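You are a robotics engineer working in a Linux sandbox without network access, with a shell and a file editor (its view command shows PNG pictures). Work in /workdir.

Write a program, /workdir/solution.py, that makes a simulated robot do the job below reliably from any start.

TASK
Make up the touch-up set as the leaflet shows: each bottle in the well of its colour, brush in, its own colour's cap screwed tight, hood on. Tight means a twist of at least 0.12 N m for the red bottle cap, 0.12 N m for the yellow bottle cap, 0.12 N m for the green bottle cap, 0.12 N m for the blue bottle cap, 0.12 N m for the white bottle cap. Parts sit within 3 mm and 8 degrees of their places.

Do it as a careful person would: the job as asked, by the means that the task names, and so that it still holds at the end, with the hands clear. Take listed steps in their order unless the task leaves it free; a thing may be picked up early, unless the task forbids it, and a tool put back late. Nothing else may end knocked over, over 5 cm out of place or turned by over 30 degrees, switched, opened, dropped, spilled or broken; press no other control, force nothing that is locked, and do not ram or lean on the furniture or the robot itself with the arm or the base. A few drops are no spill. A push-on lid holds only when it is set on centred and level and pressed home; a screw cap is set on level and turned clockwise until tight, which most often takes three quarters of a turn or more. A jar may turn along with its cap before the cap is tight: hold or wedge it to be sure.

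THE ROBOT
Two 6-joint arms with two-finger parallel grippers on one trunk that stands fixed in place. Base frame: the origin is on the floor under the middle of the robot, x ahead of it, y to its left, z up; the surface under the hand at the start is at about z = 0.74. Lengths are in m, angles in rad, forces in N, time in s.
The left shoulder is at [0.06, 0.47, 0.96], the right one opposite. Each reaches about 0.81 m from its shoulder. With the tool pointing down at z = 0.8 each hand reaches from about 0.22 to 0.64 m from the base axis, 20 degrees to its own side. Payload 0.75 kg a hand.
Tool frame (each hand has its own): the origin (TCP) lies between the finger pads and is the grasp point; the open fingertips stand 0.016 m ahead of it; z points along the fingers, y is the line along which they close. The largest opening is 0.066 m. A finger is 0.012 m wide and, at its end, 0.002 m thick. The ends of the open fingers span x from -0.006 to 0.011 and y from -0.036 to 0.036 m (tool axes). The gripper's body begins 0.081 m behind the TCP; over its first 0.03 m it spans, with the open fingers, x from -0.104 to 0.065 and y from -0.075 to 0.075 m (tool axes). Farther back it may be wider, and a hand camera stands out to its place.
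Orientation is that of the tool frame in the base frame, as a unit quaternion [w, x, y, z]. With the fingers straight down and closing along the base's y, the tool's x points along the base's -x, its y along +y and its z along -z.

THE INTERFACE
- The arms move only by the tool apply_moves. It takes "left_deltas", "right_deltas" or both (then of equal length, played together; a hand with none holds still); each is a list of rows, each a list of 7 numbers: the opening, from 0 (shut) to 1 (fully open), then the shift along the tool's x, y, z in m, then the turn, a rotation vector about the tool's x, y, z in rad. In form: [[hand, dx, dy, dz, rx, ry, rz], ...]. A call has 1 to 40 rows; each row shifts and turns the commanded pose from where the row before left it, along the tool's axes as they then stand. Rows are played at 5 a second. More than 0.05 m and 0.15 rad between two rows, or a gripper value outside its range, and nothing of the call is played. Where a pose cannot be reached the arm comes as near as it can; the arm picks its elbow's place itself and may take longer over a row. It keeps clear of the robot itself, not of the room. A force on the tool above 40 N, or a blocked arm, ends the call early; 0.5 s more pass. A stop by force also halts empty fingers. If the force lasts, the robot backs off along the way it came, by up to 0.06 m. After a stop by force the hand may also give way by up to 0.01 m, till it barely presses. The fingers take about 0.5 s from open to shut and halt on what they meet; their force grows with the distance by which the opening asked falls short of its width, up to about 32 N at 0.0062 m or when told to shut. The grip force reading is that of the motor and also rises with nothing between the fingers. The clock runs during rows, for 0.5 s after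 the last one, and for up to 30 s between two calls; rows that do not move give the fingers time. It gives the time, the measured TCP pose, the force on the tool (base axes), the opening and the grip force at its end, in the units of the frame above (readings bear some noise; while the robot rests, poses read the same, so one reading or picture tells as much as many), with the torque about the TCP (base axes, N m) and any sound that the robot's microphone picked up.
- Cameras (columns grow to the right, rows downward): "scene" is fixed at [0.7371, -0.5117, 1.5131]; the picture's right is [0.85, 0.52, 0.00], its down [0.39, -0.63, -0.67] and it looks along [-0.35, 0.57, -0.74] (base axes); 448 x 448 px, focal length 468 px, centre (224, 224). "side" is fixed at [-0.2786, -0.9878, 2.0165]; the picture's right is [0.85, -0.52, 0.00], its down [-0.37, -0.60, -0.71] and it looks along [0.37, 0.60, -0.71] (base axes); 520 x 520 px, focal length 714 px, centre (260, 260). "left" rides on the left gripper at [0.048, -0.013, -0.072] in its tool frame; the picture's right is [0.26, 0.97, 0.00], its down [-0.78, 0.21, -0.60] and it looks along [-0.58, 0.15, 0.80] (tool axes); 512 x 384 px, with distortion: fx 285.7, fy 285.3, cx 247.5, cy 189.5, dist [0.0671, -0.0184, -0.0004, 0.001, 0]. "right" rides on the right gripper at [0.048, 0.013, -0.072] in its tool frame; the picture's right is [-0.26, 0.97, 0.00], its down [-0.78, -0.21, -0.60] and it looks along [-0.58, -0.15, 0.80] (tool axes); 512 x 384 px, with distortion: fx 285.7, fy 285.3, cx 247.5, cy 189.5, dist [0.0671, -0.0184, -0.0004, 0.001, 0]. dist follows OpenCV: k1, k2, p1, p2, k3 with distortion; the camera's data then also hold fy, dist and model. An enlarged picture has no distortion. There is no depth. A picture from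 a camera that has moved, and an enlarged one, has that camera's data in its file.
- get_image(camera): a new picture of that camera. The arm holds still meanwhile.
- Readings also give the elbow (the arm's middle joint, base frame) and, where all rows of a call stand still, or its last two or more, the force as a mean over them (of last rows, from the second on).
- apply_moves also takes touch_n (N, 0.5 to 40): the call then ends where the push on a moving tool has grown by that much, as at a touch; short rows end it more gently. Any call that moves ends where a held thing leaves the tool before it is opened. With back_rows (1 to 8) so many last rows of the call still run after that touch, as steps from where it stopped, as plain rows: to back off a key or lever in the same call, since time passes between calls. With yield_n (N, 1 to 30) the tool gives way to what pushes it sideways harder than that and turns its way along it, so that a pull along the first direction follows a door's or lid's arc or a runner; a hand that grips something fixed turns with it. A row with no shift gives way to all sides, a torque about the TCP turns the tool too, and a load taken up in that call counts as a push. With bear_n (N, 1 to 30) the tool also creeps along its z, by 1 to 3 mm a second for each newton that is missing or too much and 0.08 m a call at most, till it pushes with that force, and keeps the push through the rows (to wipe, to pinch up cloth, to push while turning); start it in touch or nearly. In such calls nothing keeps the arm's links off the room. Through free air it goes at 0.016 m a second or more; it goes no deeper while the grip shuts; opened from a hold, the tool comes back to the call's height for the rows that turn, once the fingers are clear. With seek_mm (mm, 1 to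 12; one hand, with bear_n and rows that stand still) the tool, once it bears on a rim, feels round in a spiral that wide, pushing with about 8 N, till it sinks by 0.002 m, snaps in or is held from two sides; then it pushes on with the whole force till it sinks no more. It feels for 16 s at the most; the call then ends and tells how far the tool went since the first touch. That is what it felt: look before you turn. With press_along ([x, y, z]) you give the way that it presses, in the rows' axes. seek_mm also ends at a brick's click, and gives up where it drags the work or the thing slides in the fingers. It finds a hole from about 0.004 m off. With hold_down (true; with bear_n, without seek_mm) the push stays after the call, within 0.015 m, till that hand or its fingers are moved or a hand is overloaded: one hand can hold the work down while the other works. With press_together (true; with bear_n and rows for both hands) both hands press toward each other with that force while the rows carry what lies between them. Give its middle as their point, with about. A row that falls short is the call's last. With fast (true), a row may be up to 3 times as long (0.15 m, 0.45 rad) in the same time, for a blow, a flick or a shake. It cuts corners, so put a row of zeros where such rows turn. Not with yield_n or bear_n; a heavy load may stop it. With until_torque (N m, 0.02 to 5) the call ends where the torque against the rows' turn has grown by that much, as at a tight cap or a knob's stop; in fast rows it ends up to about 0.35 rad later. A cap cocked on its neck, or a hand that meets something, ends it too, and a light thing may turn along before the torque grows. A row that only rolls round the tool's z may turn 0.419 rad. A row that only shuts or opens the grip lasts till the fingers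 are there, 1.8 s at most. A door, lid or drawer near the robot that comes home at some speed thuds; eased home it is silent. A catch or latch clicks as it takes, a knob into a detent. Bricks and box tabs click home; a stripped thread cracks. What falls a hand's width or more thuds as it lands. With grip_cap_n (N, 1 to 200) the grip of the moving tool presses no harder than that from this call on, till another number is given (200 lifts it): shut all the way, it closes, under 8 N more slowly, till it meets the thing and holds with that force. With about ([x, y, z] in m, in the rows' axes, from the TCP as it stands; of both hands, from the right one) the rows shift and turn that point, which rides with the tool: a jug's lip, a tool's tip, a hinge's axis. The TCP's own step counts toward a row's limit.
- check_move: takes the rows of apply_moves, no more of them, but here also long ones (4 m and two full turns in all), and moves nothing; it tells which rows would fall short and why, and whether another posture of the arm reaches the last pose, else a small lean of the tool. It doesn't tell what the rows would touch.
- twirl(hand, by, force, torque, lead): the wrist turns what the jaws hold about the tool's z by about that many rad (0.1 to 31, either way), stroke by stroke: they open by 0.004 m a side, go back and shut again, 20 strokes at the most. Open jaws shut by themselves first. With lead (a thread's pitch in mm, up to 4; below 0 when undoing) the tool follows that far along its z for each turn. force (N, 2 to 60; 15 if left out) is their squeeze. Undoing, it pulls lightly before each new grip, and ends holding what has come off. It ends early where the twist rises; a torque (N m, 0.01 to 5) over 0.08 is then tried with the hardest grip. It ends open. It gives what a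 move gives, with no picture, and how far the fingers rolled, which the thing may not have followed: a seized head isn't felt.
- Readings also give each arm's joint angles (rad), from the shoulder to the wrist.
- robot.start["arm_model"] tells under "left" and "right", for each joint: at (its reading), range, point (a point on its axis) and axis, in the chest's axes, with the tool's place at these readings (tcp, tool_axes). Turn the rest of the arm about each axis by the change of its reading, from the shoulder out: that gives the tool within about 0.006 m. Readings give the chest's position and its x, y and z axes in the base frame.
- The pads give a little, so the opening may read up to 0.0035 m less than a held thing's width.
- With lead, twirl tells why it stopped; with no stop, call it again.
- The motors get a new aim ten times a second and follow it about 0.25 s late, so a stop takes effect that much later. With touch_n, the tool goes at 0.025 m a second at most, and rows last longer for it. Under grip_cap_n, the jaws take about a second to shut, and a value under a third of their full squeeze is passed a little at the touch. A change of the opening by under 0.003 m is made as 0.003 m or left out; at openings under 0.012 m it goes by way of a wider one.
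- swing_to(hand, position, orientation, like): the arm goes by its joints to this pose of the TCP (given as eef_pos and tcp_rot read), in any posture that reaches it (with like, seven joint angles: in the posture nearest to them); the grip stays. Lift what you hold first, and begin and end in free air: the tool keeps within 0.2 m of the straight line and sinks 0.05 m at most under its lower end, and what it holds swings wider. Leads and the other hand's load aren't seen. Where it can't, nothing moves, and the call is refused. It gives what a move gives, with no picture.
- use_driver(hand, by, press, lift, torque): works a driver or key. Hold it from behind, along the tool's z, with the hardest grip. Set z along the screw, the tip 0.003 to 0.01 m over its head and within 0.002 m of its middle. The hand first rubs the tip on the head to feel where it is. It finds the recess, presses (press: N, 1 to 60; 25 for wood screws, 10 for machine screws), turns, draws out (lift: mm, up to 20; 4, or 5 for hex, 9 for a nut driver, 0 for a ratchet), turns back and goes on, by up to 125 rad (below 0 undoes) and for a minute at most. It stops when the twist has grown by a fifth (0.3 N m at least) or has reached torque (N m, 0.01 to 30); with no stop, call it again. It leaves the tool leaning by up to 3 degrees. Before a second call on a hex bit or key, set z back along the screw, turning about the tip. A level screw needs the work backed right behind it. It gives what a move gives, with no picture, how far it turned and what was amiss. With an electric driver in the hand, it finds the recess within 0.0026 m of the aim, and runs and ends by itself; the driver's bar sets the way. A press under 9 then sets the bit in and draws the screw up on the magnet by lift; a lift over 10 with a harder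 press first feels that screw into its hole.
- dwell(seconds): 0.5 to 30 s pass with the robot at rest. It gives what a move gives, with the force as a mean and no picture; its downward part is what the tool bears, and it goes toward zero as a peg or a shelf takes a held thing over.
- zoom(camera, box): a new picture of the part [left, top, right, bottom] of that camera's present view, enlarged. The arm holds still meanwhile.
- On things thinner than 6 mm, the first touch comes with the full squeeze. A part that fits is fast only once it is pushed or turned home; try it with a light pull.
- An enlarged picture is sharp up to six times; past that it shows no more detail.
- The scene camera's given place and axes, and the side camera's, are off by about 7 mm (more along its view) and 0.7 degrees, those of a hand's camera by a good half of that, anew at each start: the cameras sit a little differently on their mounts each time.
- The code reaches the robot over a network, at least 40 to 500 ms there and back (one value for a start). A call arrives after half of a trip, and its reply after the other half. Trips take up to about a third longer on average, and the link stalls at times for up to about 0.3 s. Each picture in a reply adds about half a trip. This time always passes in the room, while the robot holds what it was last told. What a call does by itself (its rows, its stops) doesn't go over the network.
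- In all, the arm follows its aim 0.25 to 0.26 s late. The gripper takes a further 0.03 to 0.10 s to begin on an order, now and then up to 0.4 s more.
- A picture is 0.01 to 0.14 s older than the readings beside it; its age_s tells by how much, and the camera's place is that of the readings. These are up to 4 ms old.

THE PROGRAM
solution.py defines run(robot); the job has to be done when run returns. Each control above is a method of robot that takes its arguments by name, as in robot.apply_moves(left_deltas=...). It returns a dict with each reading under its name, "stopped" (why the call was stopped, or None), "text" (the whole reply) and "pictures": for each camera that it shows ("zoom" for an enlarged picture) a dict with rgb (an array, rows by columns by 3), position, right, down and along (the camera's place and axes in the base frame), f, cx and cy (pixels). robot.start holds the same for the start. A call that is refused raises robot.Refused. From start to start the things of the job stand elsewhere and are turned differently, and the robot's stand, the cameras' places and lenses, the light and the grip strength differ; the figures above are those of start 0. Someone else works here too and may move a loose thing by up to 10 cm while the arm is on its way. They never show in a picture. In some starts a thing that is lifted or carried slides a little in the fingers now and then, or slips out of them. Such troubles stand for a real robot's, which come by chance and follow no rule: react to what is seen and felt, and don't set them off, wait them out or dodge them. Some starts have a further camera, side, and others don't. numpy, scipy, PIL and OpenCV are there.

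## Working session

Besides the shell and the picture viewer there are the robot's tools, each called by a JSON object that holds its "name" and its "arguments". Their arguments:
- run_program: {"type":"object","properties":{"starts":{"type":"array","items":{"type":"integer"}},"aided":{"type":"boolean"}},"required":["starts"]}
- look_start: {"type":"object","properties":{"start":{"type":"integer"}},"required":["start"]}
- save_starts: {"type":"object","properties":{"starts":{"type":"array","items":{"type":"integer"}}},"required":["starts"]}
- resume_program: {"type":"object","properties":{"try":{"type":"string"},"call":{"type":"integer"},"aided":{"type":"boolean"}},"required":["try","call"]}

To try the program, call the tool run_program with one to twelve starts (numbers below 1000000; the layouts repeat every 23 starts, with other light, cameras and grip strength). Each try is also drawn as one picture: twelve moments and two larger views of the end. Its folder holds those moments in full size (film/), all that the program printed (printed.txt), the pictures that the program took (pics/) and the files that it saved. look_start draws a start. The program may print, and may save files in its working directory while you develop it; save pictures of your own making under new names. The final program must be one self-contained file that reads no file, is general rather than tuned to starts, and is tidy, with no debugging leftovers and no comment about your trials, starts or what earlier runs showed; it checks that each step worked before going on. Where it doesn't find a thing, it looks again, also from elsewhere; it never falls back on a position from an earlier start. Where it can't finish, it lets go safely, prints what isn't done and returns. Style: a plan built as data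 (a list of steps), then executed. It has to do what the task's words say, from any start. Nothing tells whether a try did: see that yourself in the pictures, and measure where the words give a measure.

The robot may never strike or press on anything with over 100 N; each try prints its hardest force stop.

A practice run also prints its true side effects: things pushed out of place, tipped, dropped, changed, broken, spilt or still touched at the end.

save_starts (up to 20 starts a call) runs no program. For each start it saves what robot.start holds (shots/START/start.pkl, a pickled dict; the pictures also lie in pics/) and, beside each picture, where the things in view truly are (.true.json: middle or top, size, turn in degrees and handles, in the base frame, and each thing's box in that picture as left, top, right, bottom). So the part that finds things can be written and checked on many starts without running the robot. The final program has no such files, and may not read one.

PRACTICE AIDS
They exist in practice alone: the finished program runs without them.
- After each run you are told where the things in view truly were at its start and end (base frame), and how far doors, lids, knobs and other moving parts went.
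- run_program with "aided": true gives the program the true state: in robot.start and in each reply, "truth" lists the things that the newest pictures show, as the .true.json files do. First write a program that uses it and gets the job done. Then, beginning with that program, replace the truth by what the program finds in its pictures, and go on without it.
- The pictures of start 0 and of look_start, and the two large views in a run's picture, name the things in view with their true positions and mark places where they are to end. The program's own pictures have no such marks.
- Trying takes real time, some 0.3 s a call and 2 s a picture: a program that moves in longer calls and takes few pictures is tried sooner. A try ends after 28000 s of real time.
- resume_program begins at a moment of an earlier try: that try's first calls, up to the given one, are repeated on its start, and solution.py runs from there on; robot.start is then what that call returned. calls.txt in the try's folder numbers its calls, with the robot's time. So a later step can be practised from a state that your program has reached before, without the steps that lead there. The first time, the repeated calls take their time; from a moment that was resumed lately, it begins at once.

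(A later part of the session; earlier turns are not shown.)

```bash
cd /workdir; ls; wc -l src/*.py tools/*; cat runs/012_start18/log.txt | head -100; echo ------; cat runs/012_start6/log.txt | head -100
```

```text
__pycache__
pics
runs
shots
sol.py
solution.py
src
start0
tools
view
     18 src/00_head.py
    128 src/10_geometry.py
     96 src/20_shapes.py
    213 src/30_vision.py
    201 src/40_arm.py
     66 src/50_calibration.py
    199 src/60_world.py
      0 tools/__pycache__
     12 tools/build.sh
     28 tools/dev.py
     26 tools/dims.py
     55 tools/meas.py
     14 tools/mont.py
     66 tools/shapefit.py
     38 tools/trace.py
     15 tools/truth.py
     31 tools/viz.py
   1206 total
[0 0s cpu0] ['red bottle', 'brush', 'yellow bottle', 'brush', 'green bottle', 'brush', 'blue bottle', 'brush', 'white bottle', 'brush', 'hood', 'red cap', 'yellow cap', 'green cap', 'blue cap', 'white cap']
[4 5s cpu1] pic 1 fingers 0.81
[6 6s cpu1] pic 2 fingers 0.92
[6 6s cpu1] fingers True [ 1.7  2.8  3.9  0.   0.  -0. ]
[10 11s cpu1] pic 3 fingers 0.75
[12 13s cpu1] pic 4 fingers 0.84
[12 13s cpu1] fingers True [ 4.8  1.7 -6.4  0.1 -0.  -0. ]
[13 16s cpu1] miss [-1.  -1.8 -2.2  0.2 -0.1 -0.2]
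[14 16s cpu1] pic 5 tray 0.84 111
[14 16s cpu1] 0.09 [ 0.06  0.16  0.09  0.5   0.72 -0.31] [0.4832 0.0302 0.782 ] [0.9036 1.0556 1.6426]
[15 19s cpu1] miss [-0.9  0.4 -1.3 -0.1 -0.  -0.1]
[16 19s cpu1] pic 6 tray 0.91 105
[16 19s cpu1] 0.13 [ 0.08  0.01  0.02  0.5   1.46 -0.37] [0.4808 0.0322 0.782 ] [0.7091 0.7049 0.8594]
[17 23s cpu1] miss [-0.4 -1.2  0.8 -0.1  0.1 -0.2]
[18 23s cpu1] pic 7 tray 0.84 123
[18 23s cpu1] 0.15 [ 0.03  0.05 -0.01  0.71  1.56 -0.73] [0.4814 0.0329 0.782 ] [0.6361 0.7484 0.7147]
[19 26s cpu1] miss [ 1.1  0.8  0.1 -0.  -0.2  0.3]
[20 26s cpu2] pic 8 tray 0.91 129
[20 26s cpu2] 0.17 [-0.02  0.05  0.01  0.72  1.57 -1.16] [0.4815 0.0327 0.782 ] [0.6299 0.6281 0.6749]
[21 28s cpu2] miss [-0.8 -1.1 -2.1  0.1  0.4  0.4]
[22 28s cpu2] pic 9 tray 0.84 77
[22 28s cpu2] 0.11 [-0.02 -0.04  0.18  0.7   1.49 -1.17] [0.4812 0.0331 0.782 ] [0.5954 0.6097 0.6961]
[23 32s cpu2] miss [ 0.2  1.3 -1.4  0.2  0.2 -0.1]
[24 32s cpu2] pic 10 tray 0.95 113
[24 32s cpu2] 0.1 [-0.03 -0.05  0.15  0.74  1.57 -1.23] [0.4813 0.0332 0.782 ] [0.6193 0.6476 0.6521]
[26 40s cpu2] miss [-2.  -2.6 -0.1 -0.3  0.2 -0.1]
[27 40s cpu2] pic 11 tray 0.89 115
[27 40s cpu2] 0.09 [-0.13  0.07  0.05  0.79  0.32  0.82] [0.482  0.0339 0.782 ] [0.8531 0.9916 1.4034]
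[28 42s cpu2] miss [-0.5  0.3 -3.  -0.3  0.1 -0.1]
[29 42s cpu2] pic 12 tray 0.94 109
[29 42s cpu2] 0.1 [-0.05 -0.02  0.09  0.61  0.65  1.18] [0.4805 0.0325 0.782 ] [0.6762 0.667  0.8069]
[30 46s cpu2] miss [-0.6 -0.2  0.7 -0.   0.3  0. ]
[31 46s cpu3] pic 13 tray 0.86 118
[31 46s cpu3] 0.14 [-0.06 -0.    0.09  0.59  0.53  1.11] [0.4811 0.0331 0.782 ] [0.6314 0.7126 0.694 ]
[32 49s cpu3] miss [-1.3  1.   1.9  0.5 -0.1 -0. ]
[33 49s cpu3] pic 14 tray 0.91 139
[33 49s cpu3] 0.1 [-0.08  0.01  0.08  0.64  0.6   1.18] [0.4808 0.0329 0.782 ] [0.6378 0.6844 0.6545]
[34 54s cpu3] miss [-0.  -1.1 -1.1 -0.3  0.2  0.1]
[35 54s cpu3] pic 15 tray 0.85 124
[35 54s cpu3] 0.2 [-0.07 -0.03  0.06  0.65  0.74  1.36] [0.4802 0.0326 0.782 ] [0.6074 0.6393 0.6882]
[36 60s cpu3] miss [ 0.7  0.  -2.1  0.1 -0.2  0.1]
[37 60s cpu3] pic 16 tray 0.92 108
[37 60s cpu3] 0.21 [-0.09 -0.07  0.17  0.64  0.7   1.3 ] [0.48   0.0323 0.782 ] [0.5935 0.6025 0.6107]
[40 69s cpu3] [-1.4  1.5  1.1  0.3  0.2  0. ] [-0.   0.5  0.3 -0.1  0.2  0. ] [-0.   0.5  0.3] [-0.   0.5  0.3] [-0.   0.5  0.3]
[45 76s cpu3] [-0.5 -0.2  1.  -0.1  0.  -0.2] [ 0.9 -0.3  2.2 -0.1 -0.2 -0. ] [-2.4  0.4 -1. ] [-0.3  0.8 -1.6] [-0.8 -0.5 -1.5]
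[50 82s cpu3] [-1.2  0.5  0.6  0.1 -0.1 -0. ] [ 0.5  1.   0.3  0.2  0.1 -0. ] [ 0.4 -1.3  2.5] [0.6 0.1 1.1] [-0.3  1.  -0.2]
[55 88s cpu3] [-0.2 -0.8  1.6 -0.2 -0.1  0.2] [ 1.4  0.1 -0.7 -0.1 -0.1 -0.2] [ 0.8 -0.1  0.3] [-0.4 -0.5  0.3] [-0.1 -0.8  1.2]
[57 91s cpu3] [-1.9 -1.5 -1.3  0.2  0.2 -0.3] [-0.1 -0.   0.1 -0.   0.   0.3] [-0.1 -0.   0.1] [-0.1 -0.   0.1] [-0.1 -0.   0.1]
[61 96s cpu3] [ 0.2 -1.6  0.5 -0.  -0.1  0.2] [-0.7  0.6  0.1  0.2  0.1  0.1] [-0.7  0.6  0.6] [-0.2  0.   1.2] [-0.2  0.   1.2]
[64 101s cpu3] [ 1.8 -1.1  1.5 -0.2 -0.2 -0.1] [ 0.3  0.5 -0.8  0.  -0.  -0.2] [0.4 0.2 0.1] [0.4 0.2 0.1] [0.4 0.2 0.1]
[66 104s cpu3] [-0.2 -0.3  0.8 -0.1 -0.1  0. ] [ 0.3  0.2 -0.1  0.2 -0.  -0.3] [ 0.3  0.2 -0.1] [ 0.3  0.2 -0.1] [ 0.3  0.2 -0.1]
[66 104s cpu3] [[ 2.5229  2.4774 -1.6212 -2.0204 -1.5309  0.4721]
 [-0.0337  0.4285  2.2698 -1.1006 -0.5274  3.7047]]
[72 113s cpu3] [ 3.6 -2.9  2.7  0.2 -0.4 -0.4] [-0.5 -0.7 -0.1 -0.  -0.1 -0.4] [1.2 0.6 1.8] [-0.5  2.2  0.9] [-2.3  0.3 -1.1]
[74 116s cpu3] [-1.  -0.7  1.2 -0.1  0.1  0.2] [ 0.2 -0.2 -0.4 -0.3  0.2  0.2] [ 0.2 -0.2 -0.4] [ 0.2 -0.2 -0.4] [ 0.2 -0.2 -0.4]
[77 120s cpu3] [-0.3  1.2 -2.2  0.1  0.3  0.4] [-0.3 -0.5 -1.9  0.1  0.2  0.2] [-0.3 -0.1 -1.4] [-0.3 -0.1 -1.4] [-0.3 -0.1 -1.4]
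[82 126s cpu4] [-0.   0.2  1.6 -0.  -0.  -0.1] [-0.9  0.8 -0.4 -0.  -0.   0.3] [2.2 0.5 2.4] [-0.6  0.7  1.7] [-0.4 -0.   1.5]
[86 132s cpu4] [-0.2  0.9 -0.5 -0.1  0.1  0.3] [-1.3  0.4  0.1  0.1 -0.1 -0. ] [1.6 0.6 2.3] [-0.5 -0.2  0.7] [-0.5 -0.2  0.7]
[91 138s cpu4] [ 0.3  2.4 -0.6  0.1  0.  -0.1] [-0.1  0.6  0.3  0.   0.1 -0.1] [0.6 1.1 3.7] [-0.5 -0.8  1.2] [-0.1 -0.5  0.1]
[96 144s cpu4] [ 0.3 -3.   0.8 -0.2 -0.2  0.2] [ 1.5  0.3  2.4  0.2 -0.2 -0.1] [-1.1 -0.5  0. ] [-1.4 -0.7 -2.1] [ 1.5 -0.2 -0.9]
[100 149s cpu4] [-1.6 -1.2  1.  -0.1 -0.2  0. ] [-0.5 -0.6 -0.2  0.   0.  -0. ] [1.1 1.  0.8] [ 0.2 -0.3  0.5] [ 0.2 -0.3  0.5]
[100 149s cpu4] [[ 3.8814  6.5342 -3.6702 -1.1266 -1.9604  5.7548]
 [ 0.7648  1.5704 -1.4627  0.446  -2.2787  1.3675]]
------
[0 0s cpu0] ['red bottle', 'brush', 'yellow bottle', 'brush', 'green bottle', 'brush', 'blue bottle', 'brush', 'white bottle', 'brush', 'hood', 'red cap', 'yellow cap', 'green cap', 'blue cap', 'white cap']
[4 4s cpu0] pic 1 fingers 0.78
[6 6s cpu1] pic 2 fingers 0.94
[6 6s cpu1] fingers True [-9.1 -1.2  4.6  0.  -0.  -0. ]
[10 10s cpu1] pic 3 fingers 0.80
[12 12s cpu1] pic 4 fingers 0.94
[12 12s cpu1] fingers True [-4.1 -1.7  3.5  0.1  0.  -0. ]
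[13 15s cpu1] miss [ 0.2 -0.2 -1.8 -0.2  0.2 -0.1]
[14 15s cpu1] pic 5 tray 0.86 100
[14 15s cpu1] 0.14 [-0.22  0.07  0.    1.81 -1.73  0.87] [0.5904 0.0353 0.782 ] [0.9504 1.0516 1.6748]
[15 17s cpu1] miss [ 0.1  0.4 -2.6  0.2 -0.   0.1]
[16 17s cpu1] pic 6 tray 0.93 121
[16 17s cpu1] 0.1 [-0.27  0.23  0.05  2.09 -2.7   0.76] [0.595  0.0332 0.782 ] [0.6695 0.6739 0.8814]
[17 20s cpu1] miss [ 1.  -1.4  1.7 -0.2 -0.3  0.1]
[18 20s cpu1] pic 7 tray 0.90 77
[18 20s cpu1] 0.3 [-0.24  0.23  0.1   1.9  -2.87  0.92] [0.5948 0.0322 0.782 ] [0.6416 0.7303 0.7305]
[19 22s cpu1] miss [ 0.7  0.1 -2.3  0.2  0.1 -0. ]
[20 22s cpu1] pic 8 tray 0.83 101
[20 22s cpu1] 0.19 [-0.28  0.2   0.18  1.97 -2.91  0.55] [0.595  0.0322 0.782 ] [0.6215 0.7605 0.644 ]
[21 24s cpu1] miss [-0.6  0.4  0.1 -0.1 -0.2 -0. ]
[22 24s cpu2] pic 9 tray 0.89 73
[22 24s cpu2] 0.41 [-0.29  0.19  0.19  1.98 -2.93  0.49] [0.5951 0.0322 0.782 ] [0.5981 0.5988 0.6448]
[23 27s cpu2] miss [-0.2 -0.2 -1.8  0.2  0.2 -0.1]
[24 27s cpu2] pic 10 tray 0.97 110
[24 27s cpu2] 0.27 [-0.28  0.17  0.24  1.99 -2.93  0.57] [0.5948 0.0324 0.782 ] [0.6302 0.6157 0.657 ]
[26 35s cpu2] miss [-0.7 -0.1 -2.2 -0.4  0.1  0.2]
[27 35s cpu2] pic 11 tray 0.85 99
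[27 35s cpu2] 0.14 [-0.08  0.28  0.13 -1.95  0.31 -0.77] [0.5904 0.0272 0.782 ] [0.9123 1.0832 1.6332]
[28 37s cpu2] miss [-0.1 -0.6 -1.3 -0.3 -0.1 -0.2]
[29 37s cpu2] pic 12 tray 0.97 124
[29 37s cpu2] 0.26 [-0.17  0.13 -0.06 -1.97  1.75 -0.32] [0.5862 0.022  0.782 ] [0.6921 0.6746 0.804 ]
[30 40s cpu2] miss [ 0.3  1.2  0.1  0.1 -0.1  0.1]
[31 40s cpu2] pic 13 tray 0.92 81
[31 40s cpu2] 0.39 [-0.28  0.18 -0.16 -1.75  1.67 -0.65] [0.5866 0.0221 0.782 ] [0.6344 0.7152 0.6889]
[32 42s cpu2] miss [ 1.5 -0.7 -0.3  0.   0.1 -0.3]
[33 42s cpu3] pic 14 tray 0.91 128
[33 42s cpu3] 0.13 [-0.24  0.25 -0.3  -1.81  1.73 -0.62] [0.5867 0.0221 0.782 ] [0.6283 0.6208 0.6429]
[34 44s cpu3] miss [ 0.1  2.2  1.  -0.1  0.1 -0.1]
[35 44s cpu3] pic 15 tray 0.94 59
[35 44s cpu3] 0.42 [-0.25  0.2  -0.21 -1.79  1.73 -0.64] [0.5866 0.0218 0.782 ] [0.5823 0.6008 0.6336]
[36 48s cpu3] miss [ 0.5 -0.3  1.3  0.  -0.1 -0.2]
[37 48s cpu3] pic 16 tray 0.89 124
[37 48s cpu3] 0.39 [-0.25  0.23 -0.24 -1.75  1.71 -0.68] [0.5867 0.0219 0.782 ] [0.638  0.6235 0.6242]
[41 57s cpu3] [-0.8  1.2  1.3  0.1 -0.1 -0.1] [-0.7  0.1 -2.1  0.   0.2  0.3] [ 0.2 -0.   0.4] [ 0.2 -0.   0.4] [ 0.2 -0.   0.4]
[46 64s cpu3] [-1.  -1.5  0.2 -0.   0.   0. ] [ 0.  -0.5  0.9 -0.1  0.   0.2] [0.6 1.2 1.1] [0.9 0.4 2.1] [-0.4 -0.4 -0. ]
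[49 67s cpu3] [ 0.3 -0.3  2.  -0.   0.  -0. ] [ 0.2  1.  -0.6  0.2  0.2 -0.2] [ 0.5 -0.1  1.2] [ 0.5 -0.1  1.2] [ 0.5 -0.1  1.2]
[54 73s cpu3] [ 0.4  1.3 -0.2  0.  -0.  -0.1] [-0.4  2.2 -0.5  0.1  0.2  0.4] [ 1.1 -0.4  1.6] [ 0.9 -0.2  1.1] [-0.1 -0.8  0.5]
[59 78s cpu3] [-0.2  1.1  0.4 -0.2 -0.1  0.2] [ 1.3  0.6  0.3 -0.1 -0.2  0.4] [ 0.9 -0.4  1.1] [ 0.9 -0.4  1.1] [ 1.3 -0.6  1.7]
[64 84s cpu3] [-0.8 -0.9 -0.3  0.1  0.1 -0. ] [ 1.4 -1.2  0.   0.3  0.   0.2] [ 0.7 -0.4  2.2] [ 0.4 -0.8  1.2] [ 0.5  1.  -1.3]
[67 88s cpu3] [ 0.6 -0.7  2.1 -0.1 -0.3 -0.1] [-0.1 -0.5  1.5 -0.1 -0.2 -0.2] [-0.3 -0.4 -0.3] [-0.3 -0.4 -0.3] [-0.3 -0.4 -0.3]
[72 94s cpu3] [-0.4 -0.4 -0.6  0.2  0.2 -0.1] [-0.9  0.5 -1.   0.   0.1 -0.2] [ 1.2 -1.   0.8] [ 0.3 -0.5  0.6] [-0.2  0.   1. ]
[72 94s cpu3] [[-0.2949  1.6663 -2.6498 -0.9701  0.6228  3.2601]
 [ 0.6122  2.0578 -1.5006 -2.9376  4.0558 -0.2279]]
[78 102s cpu3] [-0.7 -0.6  0.6  0.1 -0.5 -0.2] [-0.6 -0.4  0.   0.1  0.  -0.2] [0.3 0.7 1.1] [1.3 0.5 1.6] [0.8 0.1 1.1]
[83 108s cpu3] [ 0.5  1.3  0.2  0.1 -0.2  0.2] [-0.5 -0.6 -0.7 -0.2  0.  -0.3] [0.6 0.3 0.4] [ 0.8 -0.2  0.5] [0.4 0.6 0.5]
[88 113s cpu3] [ 2.1  0.5  0.5  0.3  0.1 -0.1] [-0.5  0.7  0.4  0.3  0.1 -0.1] [-0.4  0.8  1.4] [-0.4  0.8  1.4] [-0.   1.1  2. ]
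[93 119s cpu3] [-1.4  1.3  0.1  0.1 -0.1  0. ] [ 0.3  0.9  0.1 -0.1 -0.1  0. ] [ 0.8 -0.6  0.7] [-0.5 -0.6  1. ] [-0.9  0.1  1. ]
[98 125s cpu3] [-0.3  1.1  0.3  0.1 -0.3  0.1] [-0.5  0.6  2.2 -0.  -0.2  0.1] [0.9 1.5 2.3] [-0.7 -0.6 -0.9] [ 0.1  0.4 -0.7]
[101 129s cpu3] [ 0.7  0.6 -1.   0.3 -0.1  0.3] [ 1.3 -1.3 -1.2 -0.1 -0.2  0.1] [ 0.4 -0.3 -0.1] [ 0.4 -0.3 -0.1] [ 0.4 -0.3 -0.1]
[103 132s cpu3] [-0.1 -0.7 -0.3 -0.1 -0.1 -0. ] [ 0.3  0.4 -0.1 -0.1 -0.2  0.3] [ 0.3  0.4 -0.1] [ 0.3  0.4 -0.1] [ 0.3  0.4 -0.1]
[107 137s cpu3] [-0.2  0.3  0.5 -0.1  0.2  0.4] [ 1.6  0.2 -0.2 -0.1  0.   0.1] [ 0.5 -1.2  1.2] [ 0.3 -0.1  1.4] [ 0.3 -0.1  1.4]
[107 137s cpu3] [[-1.7278  0.6305  0.8244 -0.6305 -0.5157 -3.6173]
 [ 0.9174 -2.4092  1.2972  2.9269  1.0676  0.5093]]wc: tools/__pycache__: Is a directory
```

```bash
cd /workdir; cat src/00_head.py src/10_geometry.py src/20_shapes.py
```

```text
"""Make up the touch-up set: bottles into their wells, brushes in, caps screwed on, hood on."""
import itertools
from dataclasses import dataclass, field

import cv2
import numpy as np
from scipy.optimize import least_squares
from scipy.spatial import ConvexHull
from scipy.spatial.transform import Rotation

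MM = 0.001
DEG = np.pi / 180
X, Y, Z = np.eye(3)
DOWN = np.diag([-1.0, 1, -1])


def TRACE(*args):
    pass
# ---------------------------------------------------------------- poses

def frame(rot=np.eye(3), at=(0, 0, 0)):
    pose = np.eye(4)
    pose[:3, :3], pose[:3, 3] = rot, at
    return pose


def inv(pose):
    rot = pose[:3, :3].T
    return frame(rot, -rot @ pose[:3, 3])


def carry(pose, points):
    return np.asarray(points) @ pose[:3, :3].T + pose[:3, 3]


def turn(vector):
    return cv2.Rodrigues(np.array(vector, float))[0]


def turn_of(rot):
    return Rotation.from_matrix(rot).as_rotvec()


def shift(by):
    return frame(at=by)


def spin(vector, about=(0, 0, 0)):
    rot = turn(vector)
    return frame(rot, about - rot @ about)


def nudged(pose, delta):
    """The pose shifted by delta[:3] and turned about its own origin by delta[3:], in the outer axes."""
    return frame(turn(delta[3:]) @ pose[:3, :3], pose[:3, 3] + delta[:3])


def gap(a, b):
    """The delta that nudges pose a to pose b."""
    return np.r_[b[:3, 3] - a[:3, 3], turn_of(b[:3, :3] @ a[:3, :3].T)]


def unit(v):
    return np.asarray(v, float) / (np.linalg.norm(v) + 1e-12)


def length(v):
    return float(np.linalg.norm(v))


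def swing(a, b):
    """The shortest turn that takes direction a to direction b."""
    axis = np.cross(a, b)
    return unit(axis) * np.arctan2(length(axis), np.dot(a, b))


def wrap(angle):
    return (angle + np.pi) % (2 * np.pi) - np.pi


def heading(v):
    return float(np.arctan2(v[1], v[0]))


def level(angle):
    return np.array([np.cos(angle), np.sin(angle), 0.0])


# ---------------------------------------------------------------- convex pieces

class Piece:
    """A convex solid, or a flat mark that faces one way. `look` names how it stands out in a picture."""

    def __init__(self, points, look=None, facing=None, coarse=None):
        self.points, self.look, self.facing = np.array(points, float), look, facing
        self.middle = self.points.mean(0)
        self.radius = np.linalg.norm(self.points - self.middle, axis=1).max()
        self.box = np.array(list(itertools.product(*zip(self.points.min(0), self.points.max(0)))))
        self.planes = None
        if facing is None:
            hull = ConvexHull(self.points if coarse is None else coarse)
            self.planes = np.unique(hull.equations.round(6), axis=0)

    def distance(self, points):
        """Distance of points from the solid, negative inside; a little short beside its edges."""
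        return (points @ self.planes[:, :3].T + self.planes[:, 3]).max(-1)

    def hides(self, points, eye, grow):
        """Whether the solid, grown by `grow`, lies between each point and the eye."""
        start = points @ self.planes[:, :3].T + self.planes[:, 3] - grow
        slope = (eye - points) @ self.planes[:, :3].T
        cross = -start / np.where(abs(slope) < 1e-12, 1e-12, slope)
        enter = np.where(slope < 0, cross, 0).max(1)
        leave = np.where(slope >= 0, cross, 1).min(1)
        return enter < leave


def ring(radius, z, sides=40):
    a = np.arange(sides) * 2 * np.pi / sides
    return np.c_[radius * np.cos(a), radius * np.sin(a), np.full(sides, z)] * MM


def lathe(profile, look):
    """A round solid about z from (radius, z) pairs in mm."""
    return Piece(np.vstack([ring(r, z) for r, z in profile]), look,
                 coarse=np.vstack([ring(r, z, 12) for r, z in profile]))


def disc(radius, z, look, facing=Z):
    return Piece(ring(radius, z), look, facing)


def corners(xs, ys, zs):
    return np.array(list(itertools.product(xs, ys, zs)), float) * MM


def block(xs, ys, zs, look=None):
    return Piece(corners(xs, ys, zs), look)


def rounded(xs, ys, zs, radius):
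    """Points on a box (mm) with rounded edges."""
    ways = np.array([unit(w) for w in itertools.product((0, 0.45, 1), repeat=3) if max(w) == 1])
    signs = corners((-1, 1), (-1, 1), (-1, 1)) / MM
    inner = corners(xs, ys, zs) - signs * radius * MM
    return (inner[:, None] + signs[:, None] * ways * radius * MM).reshape(-1, 3)
# ---------------------------------------------------------------- the things, in mm, each about its own middle

COLOURS = ('white', 'blue', 'green', 'yellow', 'red')
TABLE_Z, BOARD_Z, TRAY_Z = 0.740, 0.752, 0.782
WELL_PITCH = 50


def bottle_shape(colour):
    return [Piece(rounded((-15, 15), (-15, 15), (-28.5, 18.5), 3), colour, coarse=corners((-15, 15), (-15, 15), (-28.5, 18))),
            lathe([(8.9, 18.5), (8.9, 28.5)], 'pale'),
            disc(5.6, 28.5, 'dark')]


def cap_shape(colour):
    return [lathe([(13, -13.5), (13, 12), (11.5, 13.5)], colour),
            disc(11.5, 13.5, 'edge'),
            disc(10.5, -13.5, 'dark', -Z)]


def brush_shape(_):
    return [lathe([(8, 15), (8, 26), (7, 27)], 'white'),
            lathe([(2, 8), (4, 12), (4, 15)], 'white'),
            lathe([(2, -15.6), (2, 8)], 'white'),
            lathe([(1, -26.7), (2.4, -22.5), (2.4, -15.6)], 'dark')]


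def tray_shape():
    """The origin lies in the middle of the top, the wells along y."""
    pieces = [block((-23.8, 23.8), (-125.7, 125.7), (-20, -0.4), 'dark'), block((-27.7, 27.7), (-129.5, 129.5), (-29.2, -20), 'dark')]
    for k, colour in enumerate(COLOURS):
        y, look = (k - 2) * WELL_PITCH, 'bright' if colour == 'white' else colour
        pieces += [Piece(corners((side * 16.2, side * 23.3), (y - 15.1, y + 15.1), (0,)), look, Z) for side in (1, -1)]
        pieces.append(Piece(corners((-24.2,), (y - 21, y + 21), (-13.1, -3)), look, -X))
    return pieces


def bench_shape():
    """What is fixed round the tray, in the tray's frame: board, cleats, rack, leaflet and table."""
    pieces = [block((-199, 120), (-360, 360), (-42, -30)), block((-115, -85), (-100, 100), (5.7, 13.7))]
    for side in (1, -1):
        pieces += [block((-115, -85), (side * 100, side * 110), (-30, 13.7)), block((-20, 20), (side * 131, side * 143), (-30, -21))]
        pieces += [block((end * 29, end * 41), (side * 95, side * 125), (-30, -21)) for end in (1, -1)]
    pieces += [Piece(ring(4.3, 13.75, 16) + np.array([-100, k * 40, 0]) * MM, 'dark', Z) for k in range(-2, 3)]
    pieces.append(Piece(np.vstack([corners((150, 400), (-250, 230), (-42,)), corners((290, 400), (-250, 230), (240,))])))
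    return pieces + [block((-235, 600), (-900, 620), (-80, -42))]


def finger_shape(opening):
    """Both fingers in the tool frame, `opening` m apart."""
    wedge = np.vstack([corners((-1.9, 8.1), (0, 1.7), (16,)), corners((-21.2, 18.8), (25.7,), (-38,)),
                       corners((-25.5, 21.2), (6.5, 26.1), (-50,))])
    bulge = np.vstack([ring(9.55, y, 16)[:, [0, 2, 1]] + np.array([x, 0, z]) * MM
                       for x, z in ((-16.4, -51.3), (17.65, -49.5)) for y in (6.6, 26.1)])
    foot = corners((-19, 21), (6, 26), (-81, -58))
    return [Piece((points + Y * opening / 2) * (1, side, 1), look)
            for side in (1, -1) for points, look in ((wedge, 'dark'), (bulge, 'dark'), (foot, None))]


def hood_shape(_):
    """The long side lies along y."""
    return [Piece(rounded((-7, 7), (-25, 25), (31.5, 49.5), 2.5), 'dark', coarse=corners((-7, 7), (-25, 25), (31.5, 49.5))),
            block((-28, 28), (-130, 130), (-49.5, 31.5))]


def gripper_balls(opening, mount):
    """Points and balls that outline the gripper in the tool frame: rows of x, y, z and radius."""
    balls = []
    for z in (16, 11, 6, 0, -7, -15, -24, -34, -44, -54, -61):
        low, high = np.interp(z, (-61, -52, 16), (-21, -26, -1.9)), np.interp(z, (-61, -50, -38, 16), (22, 27, 20, 8.1))
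        inner, outer = np.interp(z, (-50, 16), (6.5, 0)), np.interp(z, (-38, 16), (26, 1.7))
        xs, ys = np.linspace(low, high, 3 if z > -10 else 4), np.linspace(inner, outer, 2 if z > -10 else 3)
        rim = [(x, y) for x in xs for y in ys if x in xs[[0, -1]] or y in ys[[0, -1]]]
        balls += [(x, way * (y + opening / MM / 2), z, 0) for x, y in rim for way in (1, -1)]
    balls += [(x, y, -87, 12) for x in (-10, 10) for y in np.linspace(-67, 67, 7)]
    balls += [(x, y, z, 11) for x, z in ((-95, -107), (-99, -120), (-82, -112), (-68, -119), (-73, -131)) for y in (-12, 12)]
    balls += [(*carry(mount, -0.008 * Z) / MM, 14), (32, mount[1, 3] / MM, -90, 12), (-44, 0, -126, 16)]
    balls += [(0, 0, z, 36) for z in (-125, -160, -200)]
    return np.array(balls) * MM


def skin(shape):
    """Points all over a shape's solids."""
    points = []
    for piece in shape:
        if piece.planes is not None:
            low, high = piece.box[0], piece.box[-1]
            counts = np.clip((high - low) / 0.008, 1, 12).astype(int) + 2
            grid = np.array(list(itertools.product(*map(np.linspace, low, high, counts))))
            ways = grid[((grid == low) | (grid == high)).any(1)] - piece.middle
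            slopes = ways @ piece.planes[:, :3].T / -(piece.planes[:, :3] @ piece.middle + piece.planes[:, 3])
            points.append(piece.middle + ways / slopes.max(1, keepdims=True))
    return np.vstack(points)


SHAPES = {'bottle': bottle_shape, 'brush': brush_shape, 'cap': cap_shape, 'hood': hood_shape}
SKINS = {kind: skin(shape('white')) for kind, shape in SHAPES.items()}
```

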